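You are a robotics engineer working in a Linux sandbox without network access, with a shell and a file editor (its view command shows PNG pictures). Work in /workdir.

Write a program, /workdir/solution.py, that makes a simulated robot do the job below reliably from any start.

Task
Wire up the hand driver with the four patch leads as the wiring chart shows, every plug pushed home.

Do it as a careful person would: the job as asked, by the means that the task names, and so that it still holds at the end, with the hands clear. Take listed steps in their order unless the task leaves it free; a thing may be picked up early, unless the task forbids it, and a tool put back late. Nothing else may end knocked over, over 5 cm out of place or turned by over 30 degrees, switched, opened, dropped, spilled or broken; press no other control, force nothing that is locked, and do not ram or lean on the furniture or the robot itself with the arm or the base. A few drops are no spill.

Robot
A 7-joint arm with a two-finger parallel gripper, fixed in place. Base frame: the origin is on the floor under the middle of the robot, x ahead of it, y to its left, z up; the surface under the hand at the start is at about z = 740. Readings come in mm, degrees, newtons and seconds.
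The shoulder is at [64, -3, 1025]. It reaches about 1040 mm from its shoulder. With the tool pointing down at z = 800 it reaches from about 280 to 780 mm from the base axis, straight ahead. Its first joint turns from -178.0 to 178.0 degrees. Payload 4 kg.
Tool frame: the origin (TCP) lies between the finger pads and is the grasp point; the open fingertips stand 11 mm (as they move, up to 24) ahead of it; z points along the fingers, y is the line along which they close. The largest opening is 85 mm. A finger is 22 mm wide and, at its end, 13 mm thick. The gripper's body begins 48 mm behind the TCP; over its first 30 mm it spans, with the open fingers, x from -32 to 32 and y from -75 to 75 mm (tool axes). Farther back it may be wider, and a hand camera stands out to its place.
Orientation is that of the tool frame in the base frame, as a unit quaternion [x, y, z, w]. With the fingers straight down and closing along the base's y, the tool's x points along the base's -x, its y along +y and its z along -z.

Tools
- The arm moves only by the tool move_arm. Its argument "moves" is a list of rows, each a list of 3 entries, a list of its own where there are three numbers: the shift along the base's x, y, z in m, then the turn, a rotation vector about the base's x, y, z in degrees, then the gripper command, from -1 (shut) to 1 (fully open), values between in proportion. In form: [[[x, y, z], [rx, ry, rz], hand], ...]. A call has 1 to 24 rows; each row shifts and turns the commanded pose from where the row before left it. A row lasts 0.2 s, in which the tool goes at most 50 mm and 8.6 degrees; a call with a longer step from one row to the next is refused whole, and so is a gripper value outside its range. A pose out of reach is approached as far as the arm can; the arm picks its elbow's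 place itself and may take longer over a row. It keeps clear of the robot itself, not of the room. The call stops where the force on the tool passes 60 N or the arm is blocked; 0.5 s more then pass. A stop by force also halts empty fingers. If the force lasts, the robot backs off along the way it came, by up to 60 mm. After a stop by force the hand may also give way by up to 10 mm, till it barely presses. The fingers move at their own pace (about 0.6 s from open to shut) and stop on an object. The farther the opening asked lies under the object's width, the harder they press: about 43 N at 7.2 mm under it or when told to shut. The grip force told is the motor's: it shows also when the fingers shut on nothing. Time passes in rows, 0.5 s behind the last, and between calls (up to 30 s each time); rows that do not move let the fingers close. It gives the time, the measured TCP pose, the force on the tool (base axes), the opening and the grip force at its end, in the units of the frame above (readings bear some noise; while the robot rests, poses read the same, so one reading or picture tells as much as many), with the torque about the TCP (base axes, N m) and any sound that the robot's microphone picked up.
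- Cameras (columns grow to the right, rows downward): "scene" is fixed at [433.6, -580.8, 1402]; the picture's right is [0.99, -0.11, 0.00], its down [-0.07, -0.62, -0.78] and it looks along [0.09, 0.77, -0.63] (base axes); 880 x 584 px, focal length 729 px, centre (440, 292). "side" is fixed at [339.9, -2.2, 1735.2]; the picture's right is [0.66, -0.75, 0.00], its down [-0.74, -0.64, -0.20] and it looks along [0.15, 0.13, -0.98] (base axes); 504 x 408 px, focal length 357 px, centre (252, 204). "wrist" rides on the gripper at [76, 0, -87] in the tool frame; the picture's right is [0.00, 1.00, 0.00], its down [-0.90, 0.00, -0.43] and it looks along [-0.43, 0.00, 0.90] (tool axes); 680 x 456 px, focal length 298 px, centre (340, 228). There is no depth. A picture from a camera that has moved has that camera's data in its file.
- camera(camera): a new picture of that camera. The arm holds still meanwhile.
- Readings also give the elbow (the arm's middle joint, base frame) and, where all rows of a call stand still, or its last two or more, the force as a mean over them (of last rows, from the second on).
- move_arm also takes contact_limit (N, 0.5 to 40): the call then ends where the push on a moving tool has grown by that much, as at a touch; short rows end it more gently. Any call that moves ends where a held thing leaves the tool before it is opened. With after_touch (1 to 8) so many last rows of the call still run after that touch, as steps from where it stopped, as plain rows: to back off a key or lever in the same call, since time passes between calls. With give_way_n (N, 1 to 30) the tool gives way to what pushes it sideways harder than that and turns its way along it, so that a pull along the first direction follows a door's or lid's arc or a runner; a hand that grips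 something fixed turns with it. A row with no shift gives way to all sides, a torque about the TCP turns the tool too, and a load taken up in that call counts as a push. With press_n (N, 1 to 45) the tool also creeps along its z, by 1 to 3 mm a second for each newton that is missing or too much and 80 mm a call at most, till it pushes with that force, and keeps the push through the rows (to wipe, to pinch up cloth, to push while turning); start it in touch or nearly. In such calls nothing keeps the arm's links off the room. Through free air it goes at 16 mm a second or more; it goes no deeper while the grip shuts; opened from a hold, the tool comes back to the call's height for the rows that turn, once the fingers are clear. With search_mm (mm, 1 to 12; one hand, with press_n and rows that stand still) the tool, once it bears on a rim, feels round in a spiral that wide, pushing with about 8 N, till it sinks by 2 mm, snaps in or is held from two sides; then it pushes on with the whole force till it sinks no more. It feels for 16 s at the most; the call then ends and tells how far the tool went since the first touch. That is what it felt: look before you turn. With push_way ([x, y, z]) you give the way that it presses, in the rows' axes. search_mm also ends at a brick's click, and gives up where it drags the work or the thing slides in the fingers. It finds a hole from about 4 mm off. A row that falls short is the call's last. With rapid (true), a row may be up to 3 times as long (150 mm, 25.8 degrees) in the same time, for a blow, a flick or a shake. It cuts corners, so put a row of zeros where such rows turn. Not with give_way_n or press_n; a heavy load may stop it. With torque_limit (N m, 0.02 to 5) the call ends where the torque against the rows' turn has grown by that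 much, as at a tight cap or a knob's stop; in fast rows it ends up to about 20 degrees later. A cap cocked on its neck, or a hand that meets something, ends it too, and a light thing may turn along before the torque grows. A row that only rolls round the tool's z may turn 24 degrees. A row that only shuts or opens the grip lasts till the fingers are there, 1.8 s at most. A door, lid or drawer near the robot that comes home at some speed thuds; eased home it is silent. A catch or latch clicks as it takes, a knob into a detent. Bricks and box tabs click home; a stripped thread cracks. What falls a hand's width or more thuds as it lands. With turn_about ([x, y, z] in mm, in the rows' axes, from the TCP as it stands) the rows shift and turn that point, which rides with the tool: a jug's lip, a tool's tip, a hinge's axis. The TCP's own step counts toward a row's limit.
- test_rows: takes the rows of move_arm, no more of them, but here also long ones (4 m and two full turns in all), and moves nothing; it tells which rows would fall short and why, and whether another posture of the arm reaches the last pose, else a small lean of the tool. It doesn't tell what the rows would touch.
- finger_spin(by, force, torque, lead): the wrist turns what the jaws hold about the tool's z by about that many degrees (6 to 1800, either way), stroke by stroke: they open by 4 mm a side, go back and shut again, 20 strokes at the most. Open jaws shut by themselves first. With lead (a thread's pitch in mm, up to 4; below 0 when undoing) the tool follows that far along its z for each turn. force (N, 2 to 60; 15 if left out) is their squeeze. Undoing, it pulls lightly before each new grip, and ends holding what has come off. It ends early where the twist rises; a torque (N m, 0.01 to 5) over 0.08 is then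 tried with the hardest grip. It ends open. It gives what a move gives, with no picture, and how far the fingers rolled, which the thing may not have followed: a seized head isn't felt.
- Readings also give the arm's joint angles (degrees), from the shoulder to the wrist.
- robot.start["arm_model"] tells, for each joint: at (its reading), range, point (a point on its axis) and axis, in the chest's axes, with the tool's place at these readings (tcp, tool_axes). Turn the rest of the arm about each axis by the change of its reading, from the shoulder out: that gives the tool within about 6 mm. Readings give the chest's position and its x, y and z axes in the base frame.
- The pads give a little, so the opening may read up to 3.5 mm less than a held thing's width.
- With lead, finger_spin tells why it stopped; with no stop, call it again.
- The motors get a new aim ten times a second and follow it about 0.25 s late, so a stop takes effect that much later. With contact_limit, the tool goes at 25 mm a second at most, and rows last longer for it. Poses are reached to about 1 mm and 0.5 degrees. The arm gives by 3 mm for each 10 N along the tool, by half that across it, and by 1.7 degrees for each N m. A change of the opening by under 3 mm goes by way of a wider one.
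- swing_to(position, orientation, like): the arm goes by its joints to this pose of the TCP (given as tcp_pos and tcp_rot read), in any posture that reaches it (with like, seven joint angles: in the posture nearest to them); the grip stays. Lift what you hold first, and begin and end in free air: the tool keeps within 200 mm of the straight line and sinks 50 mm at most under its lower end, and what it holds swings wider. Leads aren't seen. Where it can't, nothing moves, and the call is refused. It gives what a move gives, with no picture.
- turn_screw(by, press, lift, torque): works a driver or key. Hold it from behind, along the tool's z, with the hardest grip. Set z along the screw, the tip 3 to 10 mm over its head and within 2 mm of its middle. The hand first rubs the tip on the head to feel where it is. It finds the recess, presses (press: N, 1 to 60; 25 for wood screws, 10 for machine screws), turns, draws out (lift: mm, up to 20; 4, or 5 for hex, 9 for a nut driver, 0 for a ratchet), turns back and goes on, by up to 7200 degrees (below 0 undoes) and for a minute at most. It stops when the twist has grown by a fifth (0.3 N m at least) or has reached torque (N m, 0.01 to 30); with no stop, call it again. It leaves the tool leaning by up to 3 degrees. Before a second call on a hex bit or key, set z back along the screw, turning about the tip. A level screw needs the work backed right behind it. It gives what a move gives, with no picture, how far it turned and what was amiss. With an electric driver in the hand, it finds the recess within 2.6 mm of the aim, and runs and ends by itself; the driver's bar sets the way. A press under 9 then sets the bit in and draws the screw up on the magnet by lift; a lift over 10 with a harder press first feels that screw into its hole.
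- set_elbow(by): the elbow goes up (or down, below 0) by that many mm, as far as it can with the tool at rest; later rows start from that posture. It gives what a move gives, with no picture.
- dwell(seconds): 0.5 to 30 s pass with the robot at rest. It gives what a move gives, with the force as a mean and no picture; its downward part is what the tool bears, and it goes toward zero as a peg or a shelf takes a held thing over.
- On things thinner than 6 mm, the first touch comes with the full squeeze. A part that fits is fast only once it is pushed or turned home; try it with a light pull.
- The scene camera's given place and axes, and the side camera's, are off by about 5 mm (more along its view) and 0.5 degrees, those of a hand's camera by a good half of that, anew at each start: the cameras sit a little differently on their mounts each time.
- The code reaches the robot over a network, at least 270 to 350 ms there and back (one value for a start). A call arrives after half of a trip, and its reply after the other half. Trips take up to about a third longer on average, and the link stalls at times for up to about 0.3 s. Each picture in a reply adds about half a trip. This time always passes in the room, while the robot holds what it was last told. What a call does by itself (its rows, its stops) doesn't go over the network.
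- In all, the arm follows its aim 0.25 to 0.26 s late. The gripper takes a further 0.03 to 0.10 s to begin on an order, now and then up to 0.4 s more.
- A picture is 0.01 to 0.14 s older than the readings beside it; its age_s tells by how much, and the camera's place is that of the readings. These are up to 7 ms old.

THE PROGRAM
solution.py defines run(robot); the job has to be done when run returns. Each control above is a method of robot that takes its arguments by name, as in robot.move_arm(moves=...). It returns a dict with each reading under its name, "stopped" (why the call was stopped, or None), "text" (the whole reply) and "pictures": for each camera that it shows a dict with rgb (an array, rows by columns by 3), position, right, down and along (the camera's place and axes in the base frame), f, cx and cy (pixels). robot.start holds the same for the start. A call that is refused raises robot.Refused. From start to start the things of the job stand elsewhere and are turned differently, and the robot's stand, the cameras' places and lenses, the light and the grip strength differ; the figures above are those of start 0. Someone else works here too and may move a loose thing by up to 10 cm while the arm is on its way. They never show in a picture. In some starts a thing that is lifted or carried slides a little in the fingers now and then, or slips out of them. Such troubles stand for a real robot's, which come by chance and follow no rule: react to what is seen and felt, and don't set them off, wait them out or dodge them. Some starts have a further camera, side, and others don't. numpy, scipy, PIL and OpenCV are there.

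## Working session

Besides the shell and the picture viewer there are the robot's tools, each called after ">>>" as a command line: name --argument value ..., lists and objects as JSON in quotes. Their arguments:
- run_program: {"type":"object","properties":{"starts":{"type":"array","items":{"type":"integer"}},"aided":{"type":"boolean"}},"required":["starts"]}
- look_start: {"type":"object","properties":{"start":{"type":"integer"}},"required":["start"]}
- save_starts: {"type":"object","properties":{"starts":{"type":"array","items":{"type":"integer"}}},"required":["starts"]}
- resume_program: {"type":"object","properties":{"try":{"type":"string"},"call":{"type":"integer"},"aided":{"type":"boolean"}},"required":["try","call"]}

Start 0 reads:
time_s: 0.0
tcp_pos: [285.0, 360.9, 1019.3]
tcp_rot: [0.0, 1.0, 0.0, 0.0]
wrist_force: [0.0, 0.3, 0.5]
moment: [0.08, -0.06, 0.0]
finger_gap: 85.1
grip_force: 0.1
joint angles: [56.6, 17.5, -1.8, 90.5, 0.6, 72.0, 121.6]
elbow: [135.2, 99.1, 1425.6]
chest position: [0.1, 0.0, 1024.7]
chest axes: [[1.0, -0.0002, 0.0], [0.0002, 1.0, 0.0], [0.0, 0.0, 1.0]]
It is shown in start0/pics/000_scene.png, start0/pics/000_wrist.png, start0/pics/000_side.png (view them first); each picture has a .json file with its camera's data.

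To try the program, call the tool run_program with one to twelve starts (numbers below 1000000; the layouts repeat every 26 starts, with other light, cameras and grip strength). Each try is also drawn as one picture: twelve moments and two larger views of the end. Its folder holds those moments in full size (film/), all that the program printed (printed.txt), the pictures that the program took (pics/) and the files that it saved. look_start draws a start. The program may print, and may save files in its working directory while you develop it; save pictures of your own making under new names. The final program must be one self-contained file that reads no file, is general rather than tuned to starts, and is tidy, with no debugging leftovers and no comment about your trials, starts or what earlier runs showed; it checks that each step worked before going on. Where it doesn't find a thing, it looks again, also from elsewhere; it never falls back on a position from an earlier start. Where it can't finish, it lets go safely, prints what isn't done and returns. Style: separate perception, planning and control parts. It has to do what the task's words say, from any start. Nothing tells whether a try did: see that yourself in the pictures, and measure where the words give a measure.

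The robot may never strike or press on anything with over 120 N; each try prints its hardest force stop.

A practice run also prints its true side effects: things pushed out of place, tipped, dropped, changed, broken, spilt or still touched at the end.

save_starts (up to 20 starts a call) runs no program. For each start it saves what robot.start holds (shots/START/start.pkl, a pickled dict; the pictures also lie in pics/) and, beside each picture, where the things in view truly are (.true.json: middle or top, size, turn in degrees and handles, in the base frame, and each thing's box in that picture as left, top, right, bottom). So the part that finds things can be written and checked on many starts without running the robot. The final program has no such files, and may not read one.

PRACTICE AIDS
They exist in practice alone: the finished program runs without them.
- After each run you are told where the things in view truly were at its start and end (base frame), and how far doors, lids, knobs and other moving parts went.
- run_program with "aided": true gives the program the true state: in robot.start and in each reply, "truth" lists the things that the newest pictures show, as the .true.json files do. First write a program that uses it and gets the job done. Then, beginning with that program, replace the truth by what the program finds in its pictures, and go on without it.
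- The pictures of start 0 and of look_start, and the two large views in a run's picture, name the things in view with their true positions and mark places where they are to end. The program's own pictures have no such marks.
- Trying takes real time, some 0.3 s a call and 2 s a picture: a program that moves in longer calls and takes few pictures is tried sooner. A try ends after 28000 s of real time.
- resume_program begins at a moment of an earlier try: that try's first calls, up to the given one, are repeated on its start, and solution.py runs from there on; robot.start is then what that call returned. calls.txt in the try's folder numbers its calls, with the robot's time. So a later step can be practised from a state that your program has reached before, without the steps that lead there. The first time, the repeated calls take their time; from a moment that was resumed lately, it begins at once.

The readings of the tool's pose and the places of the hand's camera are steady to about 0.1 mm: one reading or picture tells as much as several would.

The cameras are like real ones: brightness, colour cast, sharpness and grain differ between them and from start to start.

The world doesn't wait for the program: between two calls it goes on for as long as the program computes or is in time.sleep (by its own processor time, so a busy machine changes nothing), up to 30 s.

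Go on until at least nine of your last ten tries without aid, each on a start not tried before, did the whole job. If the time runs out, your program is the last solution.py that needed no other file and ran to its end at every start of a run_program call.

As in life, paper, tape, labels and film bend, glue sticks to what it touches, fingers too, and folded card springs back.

```bash
cd /workdir; ls -laR . | head -50; cat start0/pics/*.json; nproc; free -g; python3 -c "import numpy, scipy, cv2, PIL; print(numpy.__version__, scipy.__version__, cv2.__version__, PIL.__version__)"; python3 --version
```

```text
.:
total 16
drwxr-xr-x  4 agent agent 4096 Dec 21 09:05 .
drwxr-xr-x 22 root  root  4096 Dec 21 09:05 ..
drwxr-xr-x  2 agent agent 4096 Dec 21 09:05 pics
drwxr-xr-x  3 agent agent 4096 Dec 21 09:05 start0

./pics:
total 8
drwxr-xr-x 2 agent agent 4096 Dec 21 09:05 .
drwxr-xr-x 4 agent agent 4096 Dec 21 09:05 ..

./start0:
total 12
drwxr-xr-x 3 agent agent 4096 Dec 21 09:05 .
drwxr-xr-x 4 agent agent 4096 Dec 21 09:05 ..
drwxr-xr-x 2 agent agent 4096 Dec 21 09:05 pics

./start0/pics:
total 1328
drwxr-xr-x 2 agent agent   4096 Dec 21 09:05 .
drwxr-xr-x 3 agent agent   4096 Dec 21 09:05 ..
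-rw-r--r-- 1 agent agent    197 Jan  1  1970 000_scene.json
-rw-r--r-- 1 agent agent 678991 Jan  1  1970 000_scene.png
-rw-r--r-- 1 agent agent    194 Jan  1  1970 000_side.json
-rw-r--r-- 1 agent agent 308100 Jan  1  1970 000_side.png
-rw-r--r-- 1 agent agent    190 Jan  1  1970 000_wrist.json
-rw-r--r-- 1 agent agent 346969 Jan  1  1970 000_wrist.png
{"position": [433.6, -580.8, 1402.0], "right": [0.9936, -0.1125, 0.0], "down": [-0.0707, -0.6241, -0.7781], "along": [0.0876, 0.7732, -0.6281], "f": 728.9, "cx": 440.0, "cy": 292.0, "age_s": 0.089}{"position": [339.9, -2.2, 1735.2], "right": [0.6571, -0.7538, 0.0], "down": [-0.7385, -0.6437, -0.2005], "along": [0.1511, 0.1317, -0.9797], "f": 356.9, "cx": 252.0, "cy": 204.0, "age_s": 0.12}{"position": [208.2, 360.0, 1105.3], "right": [0.0018, 1.0, 0.0003], "down": [0.9028, -0.0018, 0.43], "along": [0.43, -0.0005, -0.9028], "f": 297.8, "cx": 340.0, "cy": 228.0, "age_s": 0.017}2
               total        used        free      shared  buff/cache   available
Mem:               3           0           3           0           0           3
Swap:              0           0           0
2.3.5 1.16.1 4.12.0 12.3.0
Python 3.13.15
```

View /workdir/start0/pics/000_scene.png

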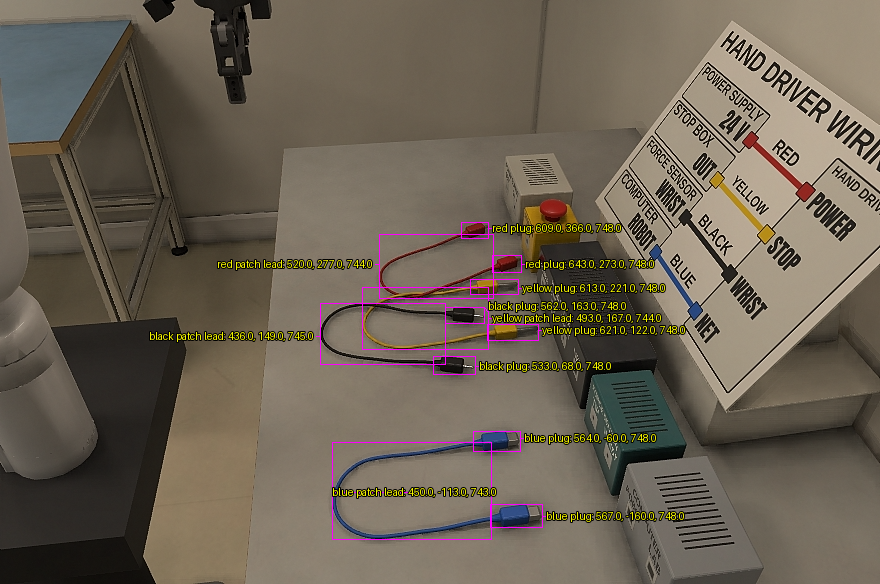

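View /workdir/start0/pics/000_wrist.png

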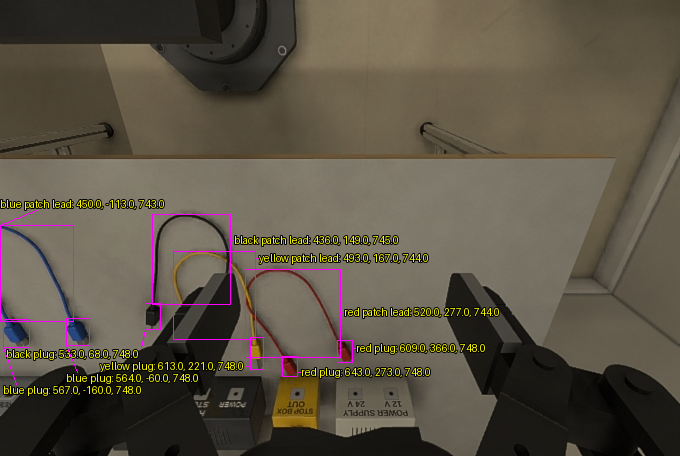

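View /workdir/start0/pics/000_side.png

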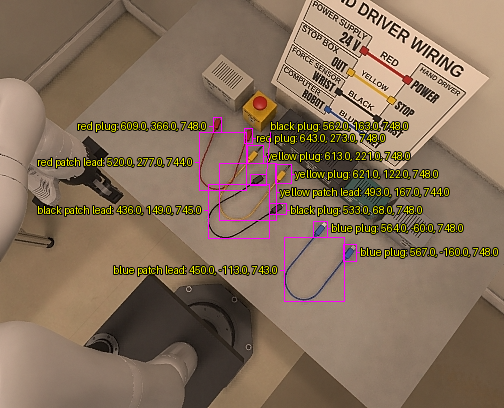

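>>> save_starts --starts '[0,1,2,3,4,5,6,7,8,9,10,11,12]'

```text
shots/0: start.pkl, pics/000_scene.true.json, pics/000_wrist.true.json, pics/000_side.true.json
shots/1: start.pkl, pics/000_scene.true.json, pics/000_wrist.true.json, pics/000_side.true.json
shots/2: start.pkl, pics/000_scene.true.json, pics/000_wrist.true.json, pics/000_side.true.json
shots/3: start.pkl, pics/000_scene.true.json, pics/000_wrist.true.json, pics/000_side.true.json
shots/4: start.pkl, pics/000_scene.true.json, pics/000_wrist.true.json, pics/000_side.true.json
shots/5: start.pkl, pics/000_scene.true.json, pics/000_wrist.true.json, pics/000_side.true.json
shots/6: start.pkl, pics/000_scene.true.json, pics/000_wrist.true.json, pics/000_side.true.json
shots/7: start.pkl, pics/000_scene.true.json, pics/000_wrist.true.json, pics/000_side.true.json
shots/8: start.pkl, pics/000_scene.true.json, pics/000_wrist.true.json, pics/000_side.true.json
shots/9: start.pkl, pics/000_scene.true.json, pics/000_wrist.true.json, pics/000_side.true.json
shots/10: start.pkl, pics/000_scene.true.json, pics/000_wrist.true.json, pics/000_side.true.json
shots/11: start.pkl, pics/000_scene.true.json, pics/000_wrist.true.json, pics/000_side.true.json
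shots/12: start.pkl, pics/000_scene.true.json, pics/000_wrist.true.json, pics/000_side.true.json
```

```bash
cd /workdir; ls shots/0 shots/0/pics; cat shots/0/pics/000_scene.true.json; echo; python3 -c "
import pickle
d=pickle.load(open('shots/0/start.pkl','rb'))
for k,v in d.items():
    if k=='pictures':
        for c,p in v.items(): print(c,{a:(b if a!='rgb' else b.shape) for a,b in p.items()})
    else: print(k,repr(v))
"
```

```text
shots/0:
pics
start.pkl

shots/0/pics:
000_scene.json
000_scene.png
000_scene.true.json
000_side.json
000_side.png
000_side.true.json
000_wrist.json
000_wrist.png
000_wrist.true.json
{"time_s": 0.0, "things": [{"name": "red patch lead", "centre": [520.0, 277.0, 744.0], "corners": [[621.0, 265.0, 748.0], [588.0, 358.0, 748.0], [455.0, 289.0, 742.0], [479.0, 223.0, 742.0]], "top_z": 748.0, "box": [379, 234, 493, 298]}, {"name": "red plug", "centre": [609.0, 366.0, 748.0], "size": [16.0, 16.0, 50.0], "yaw": -68.0, "tilt": 90, "foot_top_z": [740.0, 756.0], "box": [461, 222, 488, 238]}, {"name": "red plug", "centre": [643.0, 273.0, 748.0], "size": [16.0, 16.0, 50.0], "yaw": -69.0, "tilt": 90, "foot_top_z": [740.0, 756.0], "box": [492, 255, 521, 272]}, {"name": "yellow patch lead", "centre": [493.0, 167.0, 744.0], "corners": [[588.0, 121.0, 748.0], [580.0, 221.0, 748.0], [434.0, 198.0, 743.0], [439.0, 129.0, 742.0]], "top_z": 748.0, "box": [362, 287, 488, 349]}, {"name": "yellow plug", "centre": [613.0, 221.0, 748.0], "size": [16.0, 16.0, 70.0], "yaw": -89.0, "tilt": 90, "foot_top_z": [740.0, 756.0], "box": [470, 279, 518, 294]}, {"name": "yellow plug", "centre": [621.0, 122.0, 748.0], "size": [16.0, 16.0, 70.0], "yaw": -88.0, "tilt": 90, "foot_top_z": [740.0, 756.0], "box": [487, 324, 538, 340]}, {"name": "black patch lead", "centre": [436.0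, 149.0, 745.0], "corners": [[538.0, 170.0, 748.0], [391.0, 199.0, 746.0], [368.0, 137.0, 742.0], [509.0, 76.0, 748.0]], "top_z": 748.0, "box": [320, 303, 445, 364]}, {"name": "black plug", "centre": [562.0, 163.0, 748.0], "size": [16.0, 16.0, 54.0], "yaw": -105.0, "tilt": 90, "foot_top_z": [740.0, 756.0], "box": [445, 307, 484, 323]}, {"name": "black plug", "centre": [533.0, 68.0, 748.0], "size": [16.0, 16.0, 54.0], "yaw": -107.0, "tilt": 90, "foot_top_z": [740.0, 756.0], "box": [433, 356, 475, 374]}, {"name": "blue patch lead", "centre": [450.0, -113.0, 743.0], "corners": [[542.0, -161.0, 748.0], [540.0, -61.0, 748.0], [395.0, -76.0, 742.0], [393.0, -149.0, 742.0]], "top_z": 748.0, "box": [332, 442, 491, 539]}, {"name": "blue plug", "centre": [564.0, -60.0, 748.0], "size": [16.0, 16.0, 53.0], "yaw": -89.0, "tilt": 90, "foot_top_z": [740.0, 756.0], "box": [473, 431, 520, 451]}, {"name": "blue plug", "centre": [567.0, -160.0, 748.0], "size": [16.0, 16.0, 53.0], "yaw": -89.0, "tilt": 90, "foot_top_z": [740.0, 756.0], "box": [490, 504, 542, 527]}]}
stopped None
text 'time_s: 0.0\ntcp_pos: [285.0, 360.9, 1019.3]\ntcp_rot: [0.0, 1.0, 0.0, 0.0]\nwrist_force: [0.0, 0.3, 0.5]\nmoment: [0.08, -0.06, 0.0]\nfinger_gap: 85.1\ngrip_force: 0.1\njoint angles: [56.6, 17.5, -1.8, 90.5, 0.6, 72.0, 121.6]\nelbow: [135.2, 99.1, 1425.6]\nchest position: [0.1, 0.0, 1024.7]\nchest axes: [[1.0, -0.0002, 0.0], [0.0002, 1.0, 0.0], [0.0, 0.0, 1.0]]'
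time_s 0.0
tcp_pos [285.0, 360.9, 1019.3]
tcp_rot [0.0, 1.0, 0.0, 0.0]
wrist_force [0.0, 0.3, 0.5]
moment [0.08, -0.06, 0.0]
finger_gap 85.1
grip_force 0.1
joint angles [56.6, 17.5, -1.8, 90.5, 0.6, 72.0, 121.6]
elbow [135.2, 99.1, 1425.6]
chest position [0.1, 0.0, 1024.7]
chest axes [[1.0, -0.0002, 0.0], [0.0002, 1.0, 0.0], [0.0, 0.0, 1.0]]
scene {'position': array([ 433.6, -580.8, 1402. ]), 'right': array([ 0.9936, -0.1125,  0.    ]), 'down': array([-0.0707, -0.6241, -0.7781]), 'along': array([ 0.0876,  0.7732, -0.6281]), 'f': 728.9, 'cx': 440.0, 'cy': 292.0, 'age_s': 0.089, 'rgb': (584, 880, 3)}
wrist {'position': array([ 208.2,  360. , 1105.3]), 'right': array([1.8e-03, 1.0e+00, 3.0e-04]), 'down': array([ 0.9028, -0.0018,  0.43  ]), 'along': array([ 4.300e-01, -5.000e-04, -9.028e-01]), 'f': 297.8, 'cx': 340.0, 'cy': 228.0, 'age_s': 0.017, 'rgb': (456, 680, 3)}
side {'position': array([ 339.9,   -2.2, 1735.2]), 'right': array([ 0.6571, -0.7538,  0.    ]), 'down': array([-0.7385, -0.6437, -0.2005]), 'along': array([ 0.1511,  0.1317, -0.9797]), 'f': 356.9, 'cx': 252.0, 'cy': 204.0, 'age_s': 0.12, 'rgb': (408, 504, 3)}
arm_model {'at': [56.57, 17.53, -1.76, 90.52, 0.56, 71.96, 121.56], 'range': [[-175.0, 175.0], [-126.0, 126.0], [-175.0, 175.0], [2.0, 145.0], [-175.0, 175.0], [-117.0, 117.0], [-175.0, 175.0]], 'point': [[60.0, 0.0, -128.4], [64.5, -3.0, 0.0], [104.7, 46.4, 200.6], [134.2, 102.6, 401.3], [232.5, 274.8, 336.8], [285.1, 360.7, 304.0], [285.0, 360.8, 136.6]], 'axis': [[0.0, 0.0, 1.0], [-0.8346, 0.5509, 0.0], [-0.1659, -0.2513, -0.9536], [-0.8504, 0.5261, 0.0093], [-0.4979, -0.8101, 0.3096], [-0.852, 0.5236, 0.0], [0.0, 0.0, 1.0]], 'slides': [False, False, False, False, False, False, False], 'tcp': [285.0, 360.8, -5.5], 'tool_axes': [[-1.0, 0.0003, 0.0], [0.0003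, 1.0, 0.0], [0.0, 0.0, -1.0]]}
```

>>> save_starts --starts '[13,14,15,16,17,18,19,20,21,22,23,24,25]'

```text
shots/13: start.pkl, pics/000_scene.true.json, pics/000_wrist.true.json, pics/000_side.true.json
shots/14: start.pkl, pics/000_scene.true.json, pics/000_wrist.true.json, pics/000_side.true.json
shots/15: start.pkl, pics/000_scene.true.json, pics/000_wrist.true.json, pics/000_side.true.json
shots/16: start.pkl, pics/000_scene.true.json, pics/000_wrist.true.json, pics/000_side.true.json
shots/17: start.pkl, pics/000_scene.true.json, pics/000_wrist.true.json, pics/000_side.true.json
shots/18: start.pkl, pics/000_scene.true.json, pics/000_wrist.true.json, pics/000_side.true.json
shots/19: start.pkl, pics/000_scene.true.json, pics/000_wrist.true.json, pics/000_side.true.json
shots/20: start.pkl, pics/000_scene.true.json, pics/000_wrist.true.json, pics/000_side.true.json
shots/21: start.pkl, pics/000_scene.true.json, pics/000_wrist.true.json, pics/000_side.true.json
shots/22: start.pkl, pics/000_scene.true.json, pics/000_wrist.true.json, pics/000_side.true.json
shots/23: start.pkl, pics/000_scene.true.json, pics/000_wrist.true.json, pics/000_side.true.json
shots/24: start.pkl, pics/000_scene.true.json, pics/000_wrist.true.json, pics/000_side.true.json
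shots/25: start.pkl, pics/000_scene.true.json, pics/000_wrist.true.json, pics/000_side.true.json
```

```bash
cd /workdir; mkdir -p v; cat > mont.py <<'E'
import sys
from PIL import Image, ImageDraw
def mont(files,out,cols,scale=1.0,crop=None,labels=None):
    ims=[Image.open(f).convert('RGB') if isinstance(f,str) else f for f in files]
    if crop: ims=[i.crop(crop) for i in ims]
    ims=[i.resize((int(i.width*scale),int(i.height*scale)),Image.LANCZOS) for i in ims]
    w=max(i.width for i in ims);h=max(i.height for i in ims)
    rows=(len(ims)+cols-1)//cols
    M=Image.new('RGB',(w*cols,h*rows))
    for k,i in enumerate(ims):
        M.paste(i,((k%cols)*w,(k//cols)*h))
        ImageDraw.Draw(M).text(((k%cols)*w+3,(k//cols)*h+3),str(labels[k] if labels else (files[k] if isinstance(files[k],str) else k)),fill=(255,255,0))
    M.save(out)
E
python3 -c "
from mont import *
mont([f'shots/{i}/pics/000_scene.png' for i in range(0,9)],'v/a.png',3,0.75)
mont([f'shots/{i}/pics/000_scene.png' for i in range(9,18)],'v/b.png',3,0.75)
mont([f'shots/{i}/pics/000_scene.png' for i in range(18,26)],'v/c.png',3,0.75)
"
```

```text
(no output)
```

View /workdir/v/a.png

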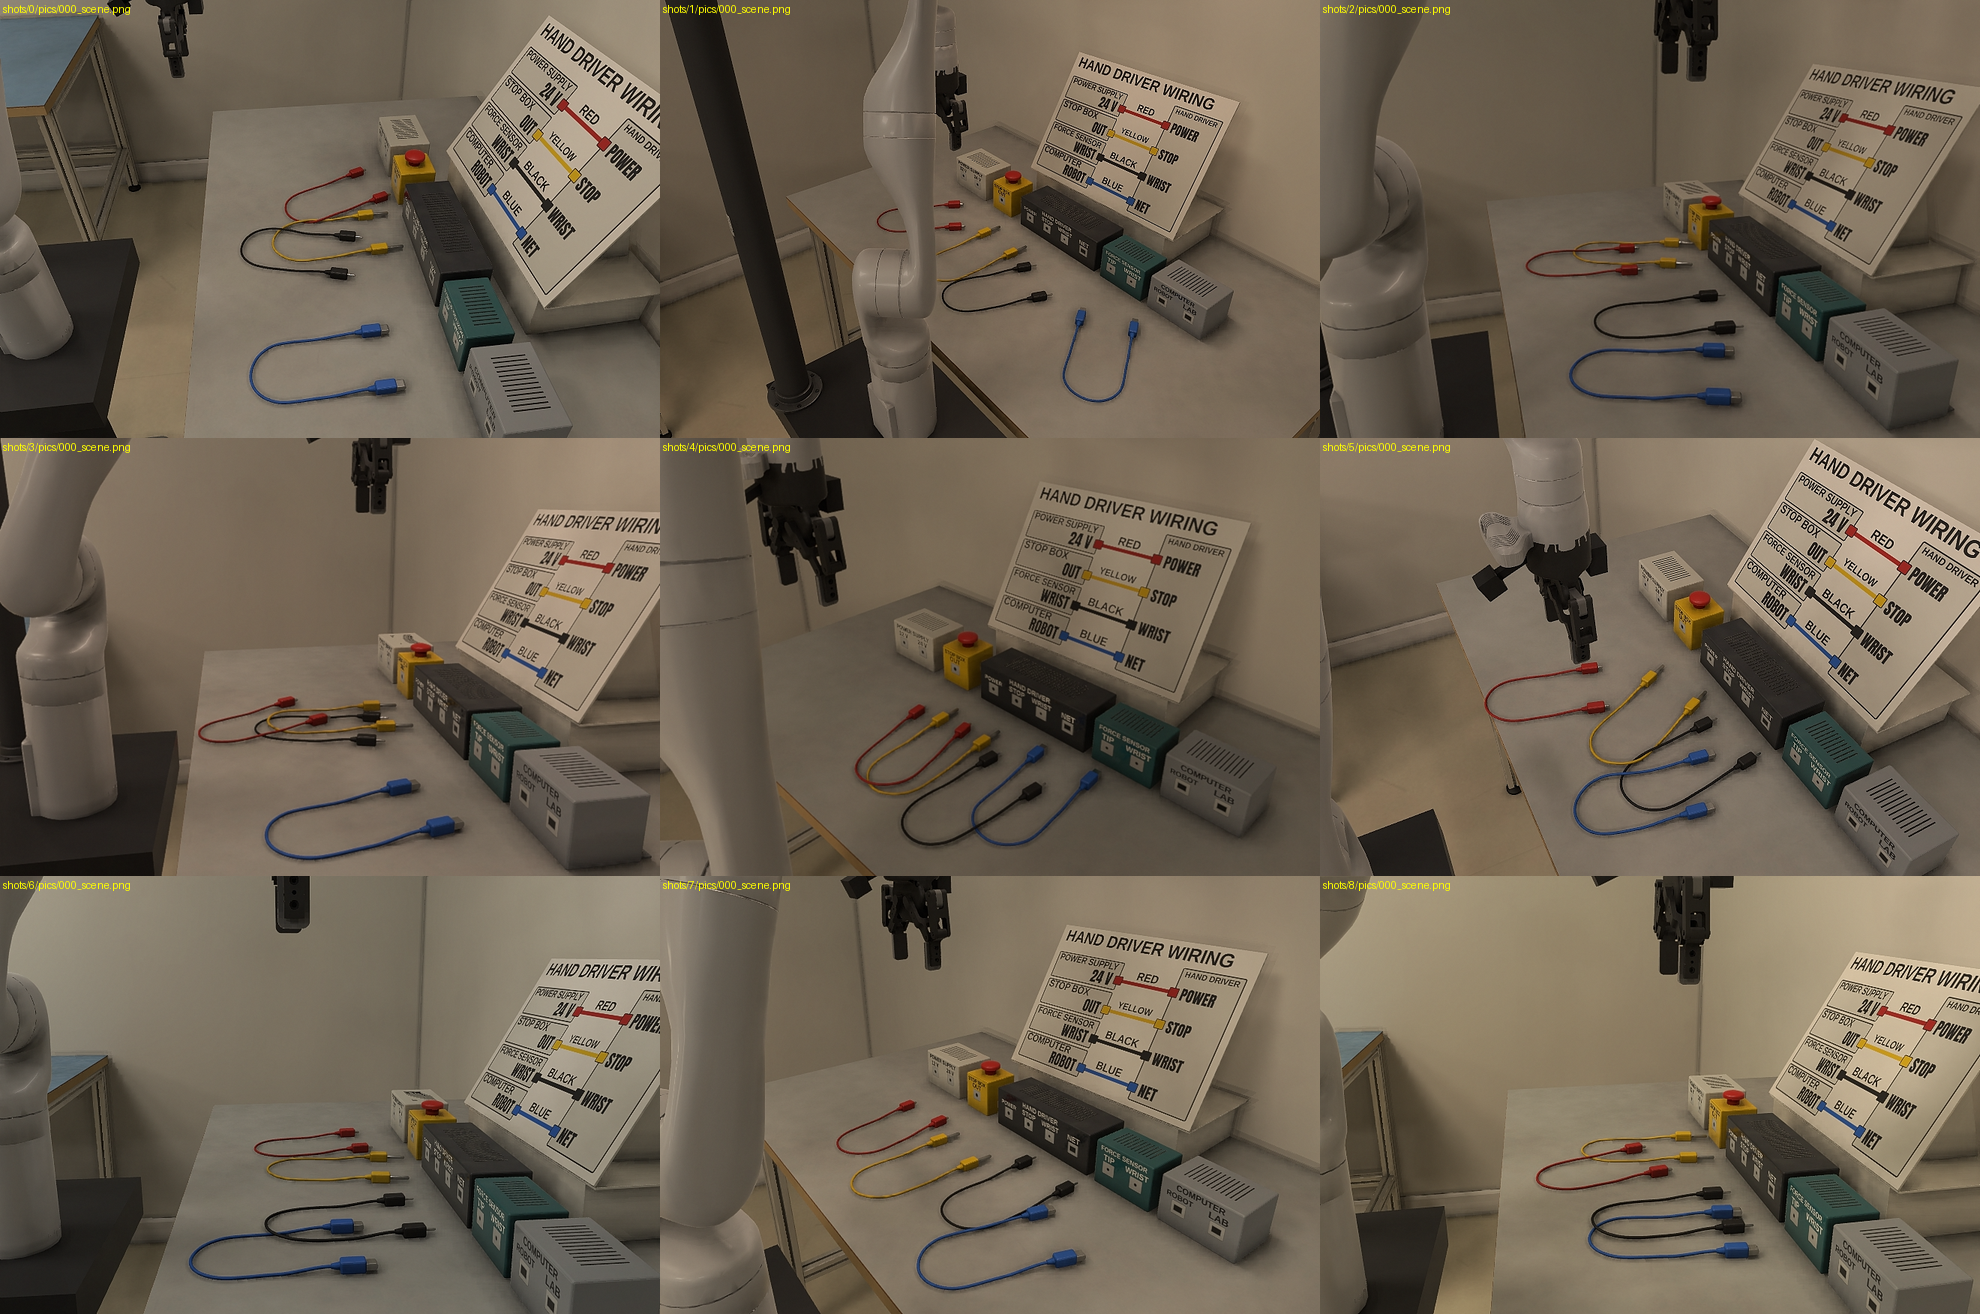

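View /workdir/v/b.png

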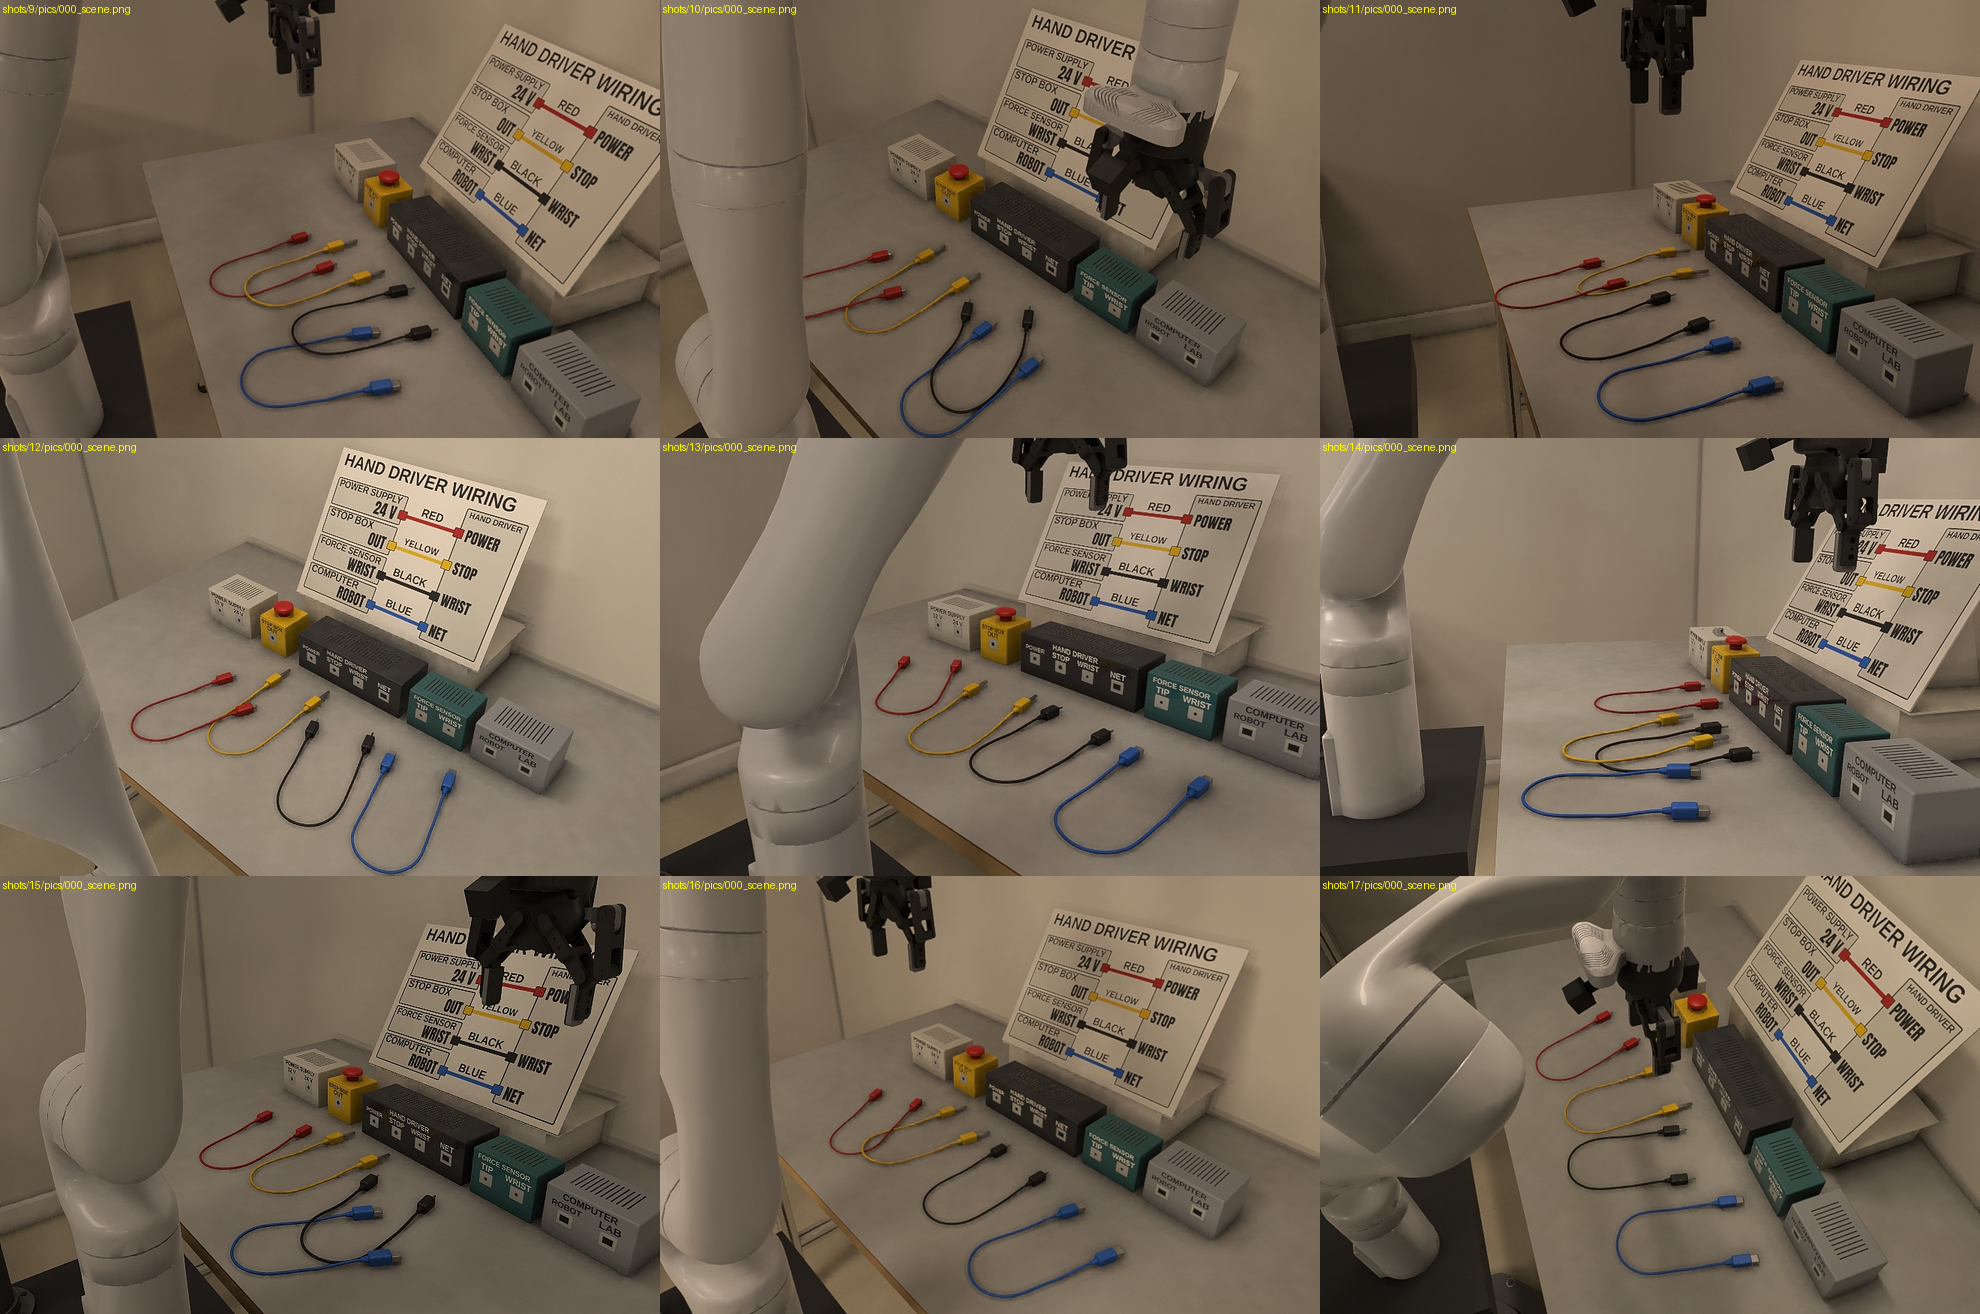

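View /workdir/v/c.png

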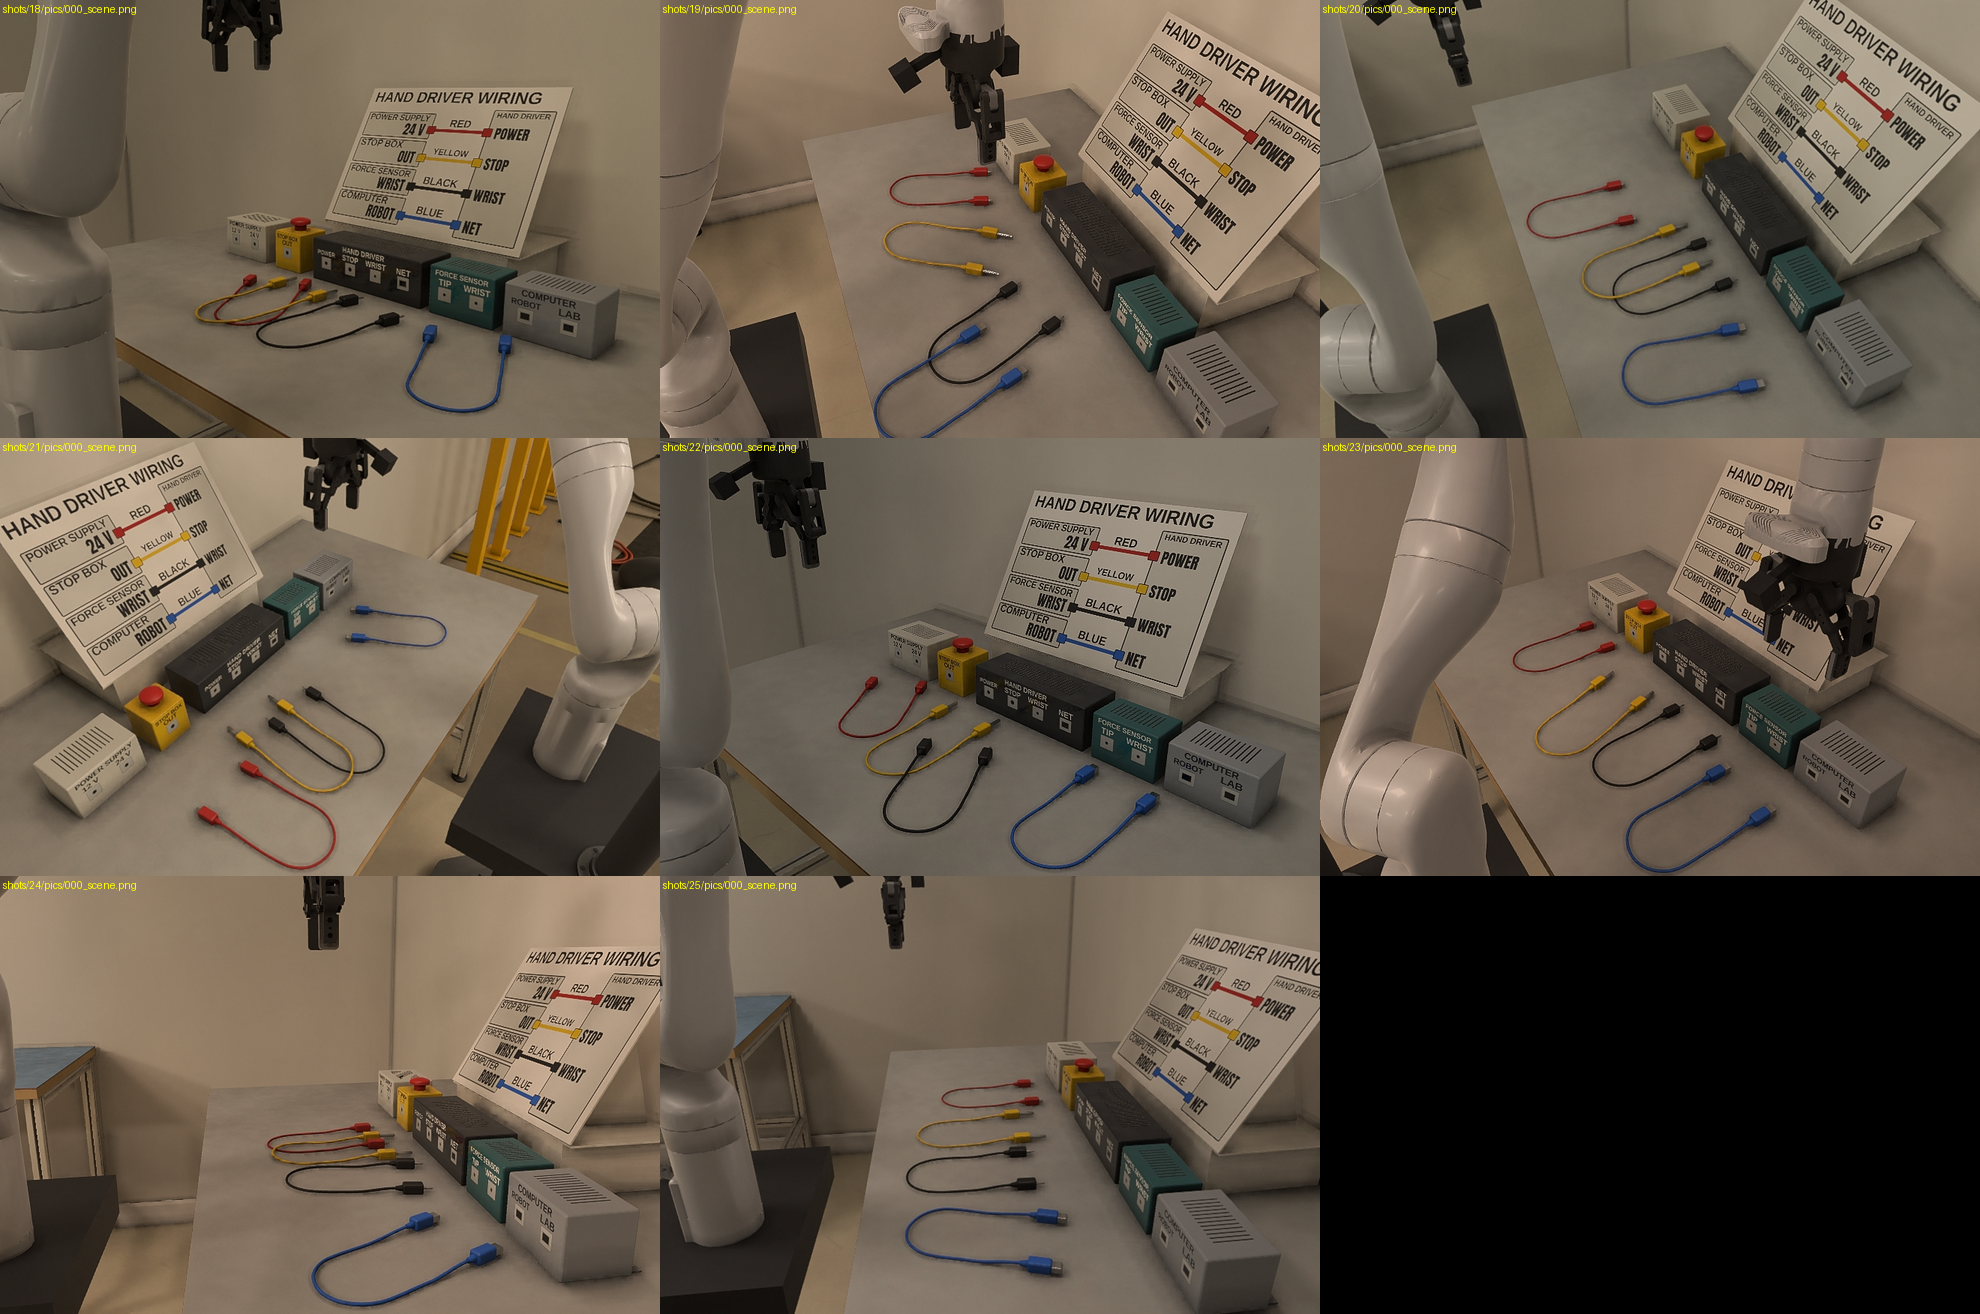

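```bash
cd /workdir; python3 -c "
import pickle,json,numpy as np
for s in range(26):
    d=pickle.load(open(f'shots/{s}/start.pkl','rb'))
    T={}
    for c in d['pictures']:
        for t in json.load(open(f'shots/{s}/pics/000_{c}.true.json'))['things']:
            T[(t['name'],tuple(t['centre']))]=t
    print(s,d['tcp_pos'],d['tcp_rot'],d['chest position'],round(d['pictures']['wrist']['f']),list(d['pictures']), d['arm_model']['point'][1])
    print('    ',' '.join(f\"{t['name'][:3]}({t['centre'][0]:.0f},{t['centre'][1]:.0f},{t['centre'][2]:.0f},{t['yaw']+90:.0f})\" for t in T.values() if 'plug' in t['name']), set(t['name'] for t in T.values() if 'plug' not in t['name'] and 'lead' not in t['name']))
"
```

```text
0 [285.0, 360.9, 1019.3] [0.0, 1.0, 0.0, 0.0] [0.1, 0.0, 1024.7] 298 ['scene', 'wrist', 'side'] [64.5, -3.0, 0.0]
     red(609,366,748,22) red(643,273,748,21) yel(613,221,748,1) yel(621,122,748,2) bla(562,163,748,-15) bla(533,68,748,-17) blu(564,-60,748,1) blu(567,-160,748,1) set()
1 [381.2, 344.0, 1018.8] [0.0, 1.0, 0.0, 0.0] [-0.1, -0.1, 1024.8] 298 ['scene', 'wrist', 'side'] [63.9, -3.7, 0.0]
     red(498,482,748,-34) red(441,399,748,-34) yel(489,335,748,-3) yel(484,235,748,-3) bla(466,179,748,-24) bla(426,87,748,-24) blu(445,-7,748,33) blu(499,-91,748,33) set()
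2 [416.7, 118.7, 1116.2] [0.0, 1.0, 0.001, 0.001] [0.0, 0.0, 1024.9] 298 ['scene', 'wrist', 'side'] [57.7, -4.8, 0.0]
     red(436,441,748,-12) red(413,343,748,-13) yel(540,439,748,-24) yel(499,348,748,-24) bla(510,211,748,-10) bla(494,112,748,-10) blu(454,62,748,-21) blu(418,-31,748,-21) set()
3 [460.3, 151.1, 1093.8] [0.001, 1.0, 0.001, 0.001] [0.1, -0.0, 1024.7] 298 ['scene', 'wrist', 'side'] [58.8, -5.2, 0.0]
     red(349,307,748,26) red(392,209,748,26) yel(507,261,748,-6) yel(506,161,748,-5) bla(485,207,748,-20) bla(454,111,748,-17) blu(458,-45,748,11) blu(477,-144,748,11) {'wiring chart'}
4 [335.4, 314.6, 1081.3] [0.0, 1.0, 0.0, 0.0] [-0.0, 0.0, 1024.8] 298 ['scene', 'wrist', 'side'] [63.8, -3.8, 0.0]
     red(555,409,748,8) red(575,310,748,12) yel(579,362,748,3) yel(583,262,748,3) bla(552,224,748,-5) bla(544,124,748,-5) blu(614,178,748,5) blu(623,79,748,5) set()
5 [384.9, 184.5, 1016.5] [0.0, 1.0, 0.0, 0.0] [0.1, -0.0, 1024.9] 298 ['scene', 'wrist', 'side'] [60.1, -5.4, 0.0]
     red(482,387,748,-16) red(454,292,748,-16) yel(576,318,748,26) yel(611,225,748,27) bla(599,175,748,5) bla(621,80,748,7) blu(557,119,748,-9) blu(504,35,748,-10) set()
6 [389.5, -244.3, 1119.0] [0.0, 1.0, 0.0, 0.0] [0.2, 0.1, 1024.8] 298 ['scene', 'wrist', 'side'] [58.7, -5.2, 0.0]
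     red(524,410,748,6) red(534,311,748,6) yel(569,257,748,-9) yel(554,158,748,-9) bla(548,69,748,2) bla(553,-31,748,3) blu(463,-10,748,-1) blu(462,-111,748,-1) set()
7 [429.6, 259.8, 1094.7] [0.0, 1.0, 0.0, 0.0] [-0.1, 0.1, 1024.9] 298 ['scene', 'wrist', 'side'] [62.3, -4.9, 0.0]
     red(515,481,748,8) red(529,382,748,8) yel(500,319,748,-1) yel(497,219,748,-1) bla(565,168,748,0) bla(565,68,748,0) blu(489,47,748,-17) blu(453,-48,748,-20) set()
8 [459.0, 28.8, 1097.2] [0.001, 1.0, 0.0, 0.0] [0.1, 0.0, 1024.9] 298 ['scene', 'wrist', 'side'] [56.2, -3.8, 0.0]
     red(469,367,748,14) red(493,264,748,10) yel(582,407,748,-10) yel(565,309,748,-9) bla(558,172,748,-3) bla(556,72,748,-4) blu(554,113,748,-8) blu(540,14,748,-8) set()
9 [438.0, 163.0, 1097.3] [0.0, 1.0, 0.001, 0.001] [0.1, -0.1, 1024.7] 298 ['scene', 'wrist', 'side'] [58.9, -5.3, 0.0]
     red(473,271,748,6) red(484,171,748,6) yel(534,222,748,4) yel(541,122,748,4) bla(574,68,748,-6) bla(561,-30,748,-5) blu(478,1,748,-13) blu(460,-103,748,-10) set()
10 [427.0, -170.1, 1081.4] [0.001, 1.0, 0.0, 0.0] [-0.2, -0.0, 1024.8] 298 ['scene', 'wrist', 'side'] [59.9, -5.4, 0.0]
     red(401,321,748,-23) red(362,229,748,-23) yel(472,264,748,-3) yel(467,164,748,-3) bla(426,113,748,36) bla(485,32,748,36) blu(416,64,748,0) blu(416,-36,748,0) set()
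11 [448.7, 9.3, 1081.0] [0.0, 1.0, 0.0, 0.0] [-0.0, -0.1, 1024.7] 298 ['scene', 'wrist', 'side'] [55.9, -3.5, 0.0]
     red(467,350,748,7) red(480,251,748,7) yel(623,347,748,-6) yel(612,248,748,-6) bla(530,177,748,10) bla(548,79,748,10) blu(552,19,748,1) blu(553,-81,748,1) set()
12 [122.0, 355.9, 1087.4] [0.0, 1.0, 0.0, 0.0] [-0.1, -0.1, 1024.9] 298 ['scene', 'wrist', 'side'] [65.3, -1.0, 0.0]
     red(546,441,748,-21) red(511,348,748,-22) yel(613,366,748,-1) yel(612,266,748,-1) bla(554,224,748,20) bla(588,130,748,20) blu(574,81,748,16) blu(602,-16,748,16) set()
13 [453.8, 52.9, 1086.5] [0.0, 1.0, 0.0, 0.0] [-0.0, -0.1, 1024.8] 298 ['scene', 'wrist', 'side'] [56.5, -4.0, 0.0]
     red(494,443,748,33) red(549,359,748,33) yel(507,267,748,9) yel(523,168,748,9) bla(528,119,748,-4) bla(520,19,748,-4) blu(502,-38,748,-1) blu(500,-138,748,-1) set()
14 [534.1, -99.2, 1024.9] [0.0, 1.0, 0.0, 0.0] [-0.0, 0.0, 1024.9] 298 ['scene', 'wrist', 'side'] [61.1, -5.3, 0.0]
     red(528,335,748,0) red(529,235,748,0) yel(453,179,748,14) yel(479,83,748,14) bla(499,128,748,6) bla(509,29,748,6) blu(413,-6,748,-11) blu(394,-104,748,-11) {'wiring chart'}
15 [418.8, -150.6, 1093.9] [0.0, 1.0, 0.0, 0.0] [0.0, -0.0, 1024.7] 298 ['scene', 'wrist', 'side'] [60.5, -5.4, 0.0]
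     red(461,422,748,13) red(484,325,748,13) yel(521,266,748,-4) yel(514,166,748,-4) bla(464,119,748,15) bla(490,23,748,15) blu(402,61,748,-28) blu(355,-27,748,-28) set()
16 [402.7, 200.7, 1117.6] [0.0, 1.0, 0.0, 0.0] [-0.1, -0.0, 1024.9] 298 ['scene', 'wrist', 'side'] [61.1, -5.3, 0.0]
     red(474,448,748,24) red(514,359,748,23) yel(554,291,748,-12) yel(528,195,748,-15) bla(536,132,748,-3) bla(532,32,748,-3) blu(510,-55,748,-18) blu(479,-150,748,-18) set()
17 [459.9, 9.3, 1058.1] [0.001, 1.0, 0.0, 0.0] [0.1, -0.1, 1024.8] 298 ['scene', 'wrist', 'side'] [56.0, -3.6, 0.0]
     red(493,393,748,17) red(523,297,748,17) yel(548,213,748,0) yel(548,113,748,0) bla(525,67,748,-14) bla(501,-30,748,-14) blu(560,-95,748,-12) blu(538,-192,748,-12) set()
18 [414.5, 199.3, 1113.4] [0.0, 1.0, 0.0, 0.0] [-0.0, -0.2, 1024.9] 298 ['scene', 'wrist', 'side'] [60.8, -5.3, 0.0]
     red(520,321,748,28) red(571,233,748,29) yel(554,274,748,-1) yel(553,175,748,-3) bla(566,125,748,-15) bla(544,27,748,-13) blu(540,-47,748,24) blu(581,-138,748,24) set()
19 [443.9, 119.5, 1059.9] [0.0, 1.0, 0.0, 0.0] [-0.1, 0.0, 1024.7] 298 ['scene', 'wrist', 'side'] [57.6, -4.8, 0.0]
     red(577,463,748,-20) red(542,370,748,-20) yel(532,268,748,-37) yel(472,188,748,-37) bla(501,128,748,19) bla(533,33,748,19) blu(409,63,748,16) blu(437,-33,748,16) set()
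20 [233.9, 407.8, 1086.6] [0.0, 1.0, 0.0, 0.0] [-0.2, -0.0, 1024.7] 298 ['scene', 'wrist', 'side'] [65.0, -2.0, 0.0]
     red(462,395,748,-7) red(450,296,748,-7) yel(523,241,748,1) yel(525,141,748,1) bla(556,187,748,0) bla(556,87,748,0) blu(522,3,748,-13) blu(499,-94,748,-13) set()
21 [512.0, 6.5, 1062.8] [0.001, 1.0, 0.0, 0.001] [-0.0, 0.1, 1024.7] 298 ['scene', 'wrist', 'side'] [63.8, 3.8, 0.0]
     red(470,417,748,2) red(474,317,748,2) yel(532,275,748,-6) yel(521,175,748,-6) bla(499,219,748,-5) bla(490,119,748,-5) blu(506,-67,748,27) blu(552,-156,748,27) set()
22 [345.6, 285.3, 1053.1] [0.0, 1.0, 0.0, 0.0] [0.1, 0.1, 1024.8] 298 ['scene', 'wrist', 'side'] [63.5, -4.1, 0.0]
     red(537,416,748,33) red(591,332,748,33) yel(561,234,748,3) yel(567,134,748,3) bla(459,162,748,29) bla(506,73,748,28) blu(572,-65,748,0) blu(572,-165,748,0) set()
23 [484.6, -48.2, 1037.1] [0.0, 1.0, 0.0, 0.0] [0.0, 0.0, 1025.0] 298 ['scene', 'wrist', 'side'] [56.6, 4.2, 0.0]
     red(530,560,748,-4) red(523,460,748,-4) yel(454,369,748,16) yel(482,273,748,16) bla(512,219,748,1) bla(514,119,748,1) blu(477,60,748,-2) blu(475,-40,748,-2) set()
24 [459.3, 23.8, 1091.3] [0.001, 1.0, 0.0, 0.0] [0.0, -0.1, 1024.7] 298 ['scene', 'wrist', 'side'] [56.2, -3.8, 0.0]
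     red(592,372,748,1) red(593,272,748,1) yel(606,316,748,1) yel(608,216,748,1) bla(618,168,748,-11) bla(599,70,748,-11) blu(576,-34,748,25) blu(618,-125,748,25) set()
25 [303.2, 324.5, 1084.2] [0.0, 1.0, 0.0, 0.0] [0.2, 0.2, 1024.7] 298 ['scene', 'wrist', 'side'] [64.2, -3.3, 0.0]
     red(557,447,748,-1) red(555,347,748,-1) yel(514,289,748,2) yel(517,189,748,2) bla(493,139,748,-2) bla(489,39,748,-2) blu(503,-46,748,-18) blu(472,-142,748,-18) set()
```

```bash
cd /workdir; cat > base.py <<'E'
import numpy as np, pickle, time
from scipy.spatial.transform import Rotation as Rot
DOWN=np.diag([-1.,1.,-1.])
def Rz(a): return Rot.from_euler('z',a,degrees=True).as_matrix()
def Ry(a): return Rot.from_euler('y',a,degrees=True).as_matrix()
def att(yaw,tilt,flip=False):
    R=Rz(yaw)@Ry(-tilt)@DOWN
    return R@Rz(180) if flip else R
class A:
    def __init__(s,robot):
        s.r=robot; s.last=robot.start; s.g=1.0; s.log=[]
    @property
    def p(s): return np.array(s.last['tcp_pos'],float)
    @property
    def R(s): return Rot.from_quat(s.last['tcp_rot']).as_matrix()
    def go(s,p=None,R=None,g=None,step=45,hold=0,**k):
        if g is not None: s.g=g
        d=np.zeros(3) if p is None else np.array(p,float)-s.p
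        w=np.zeros(3) if R is None else Rot.from_matrix(R@s.R.T).as_rotvec(degrees=True)
        n=max(1,int(np.ceil(max(np.linalg.norm(d)/step,np.linalg.norm(w)/8))))
        rows=[[(d/n/1000).tolist(),(w/n).tolist(),s.g]]*n+[[[0,0,0],[0,0,0],s.g]]*hold
        while rows:
            s.last=s.r.move_arm(moves=rows[:24],**k); rows=rows[24:]
            if s.last['stopped']: break
        if p is not None: print('go',np.round(p,1),'->',s.p,'err',np.round(s.p-p,1),'rot',None if R is None else np.round(Rot.from_matrix(R@s.R.T).as_rotvec(degrees=True),2),s.last['stopped'],s.last['wrist_force'],s.last['finger_gap'],s.last['joint angles'],list(s.last.get('pictures',{})))
        return s.last
    def pic(s,c='wrist'):
        r=s.r.camera(camera=c); 
        return r
E
cat base.py > solution.py; cat >> solution.py <<'E'
def run(robot):
    a=A(robot); out=[]
    def shot():
        r=a.pic(); out.append({k:v for k,v in r.items()}); return r
    for y in (300,100,-100):
        a.go([560,y,950],att(0,0),hold=1); r=shot()
    print(r['text']); print(r.keys()); print(a.last['text'])
    for y in (-100,0,100,200,300,400):
        a.go([640,y,860],att(0,25),hold=1); shot()
    a.go([609,366,800],att(22,0)); shot()
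    a.go([613,221,800],att(0,0)); shot()
    a.go([533,68,800],att(-17,0)); shot()
    a.go([564,-60,800],att(0,0)); shot()
    a.go([564,-60,900],att(0,0)); a.pic('scene')
    pickle.dump(out,open('out.pkl','wb'))
E
```

```text
(no output)
```

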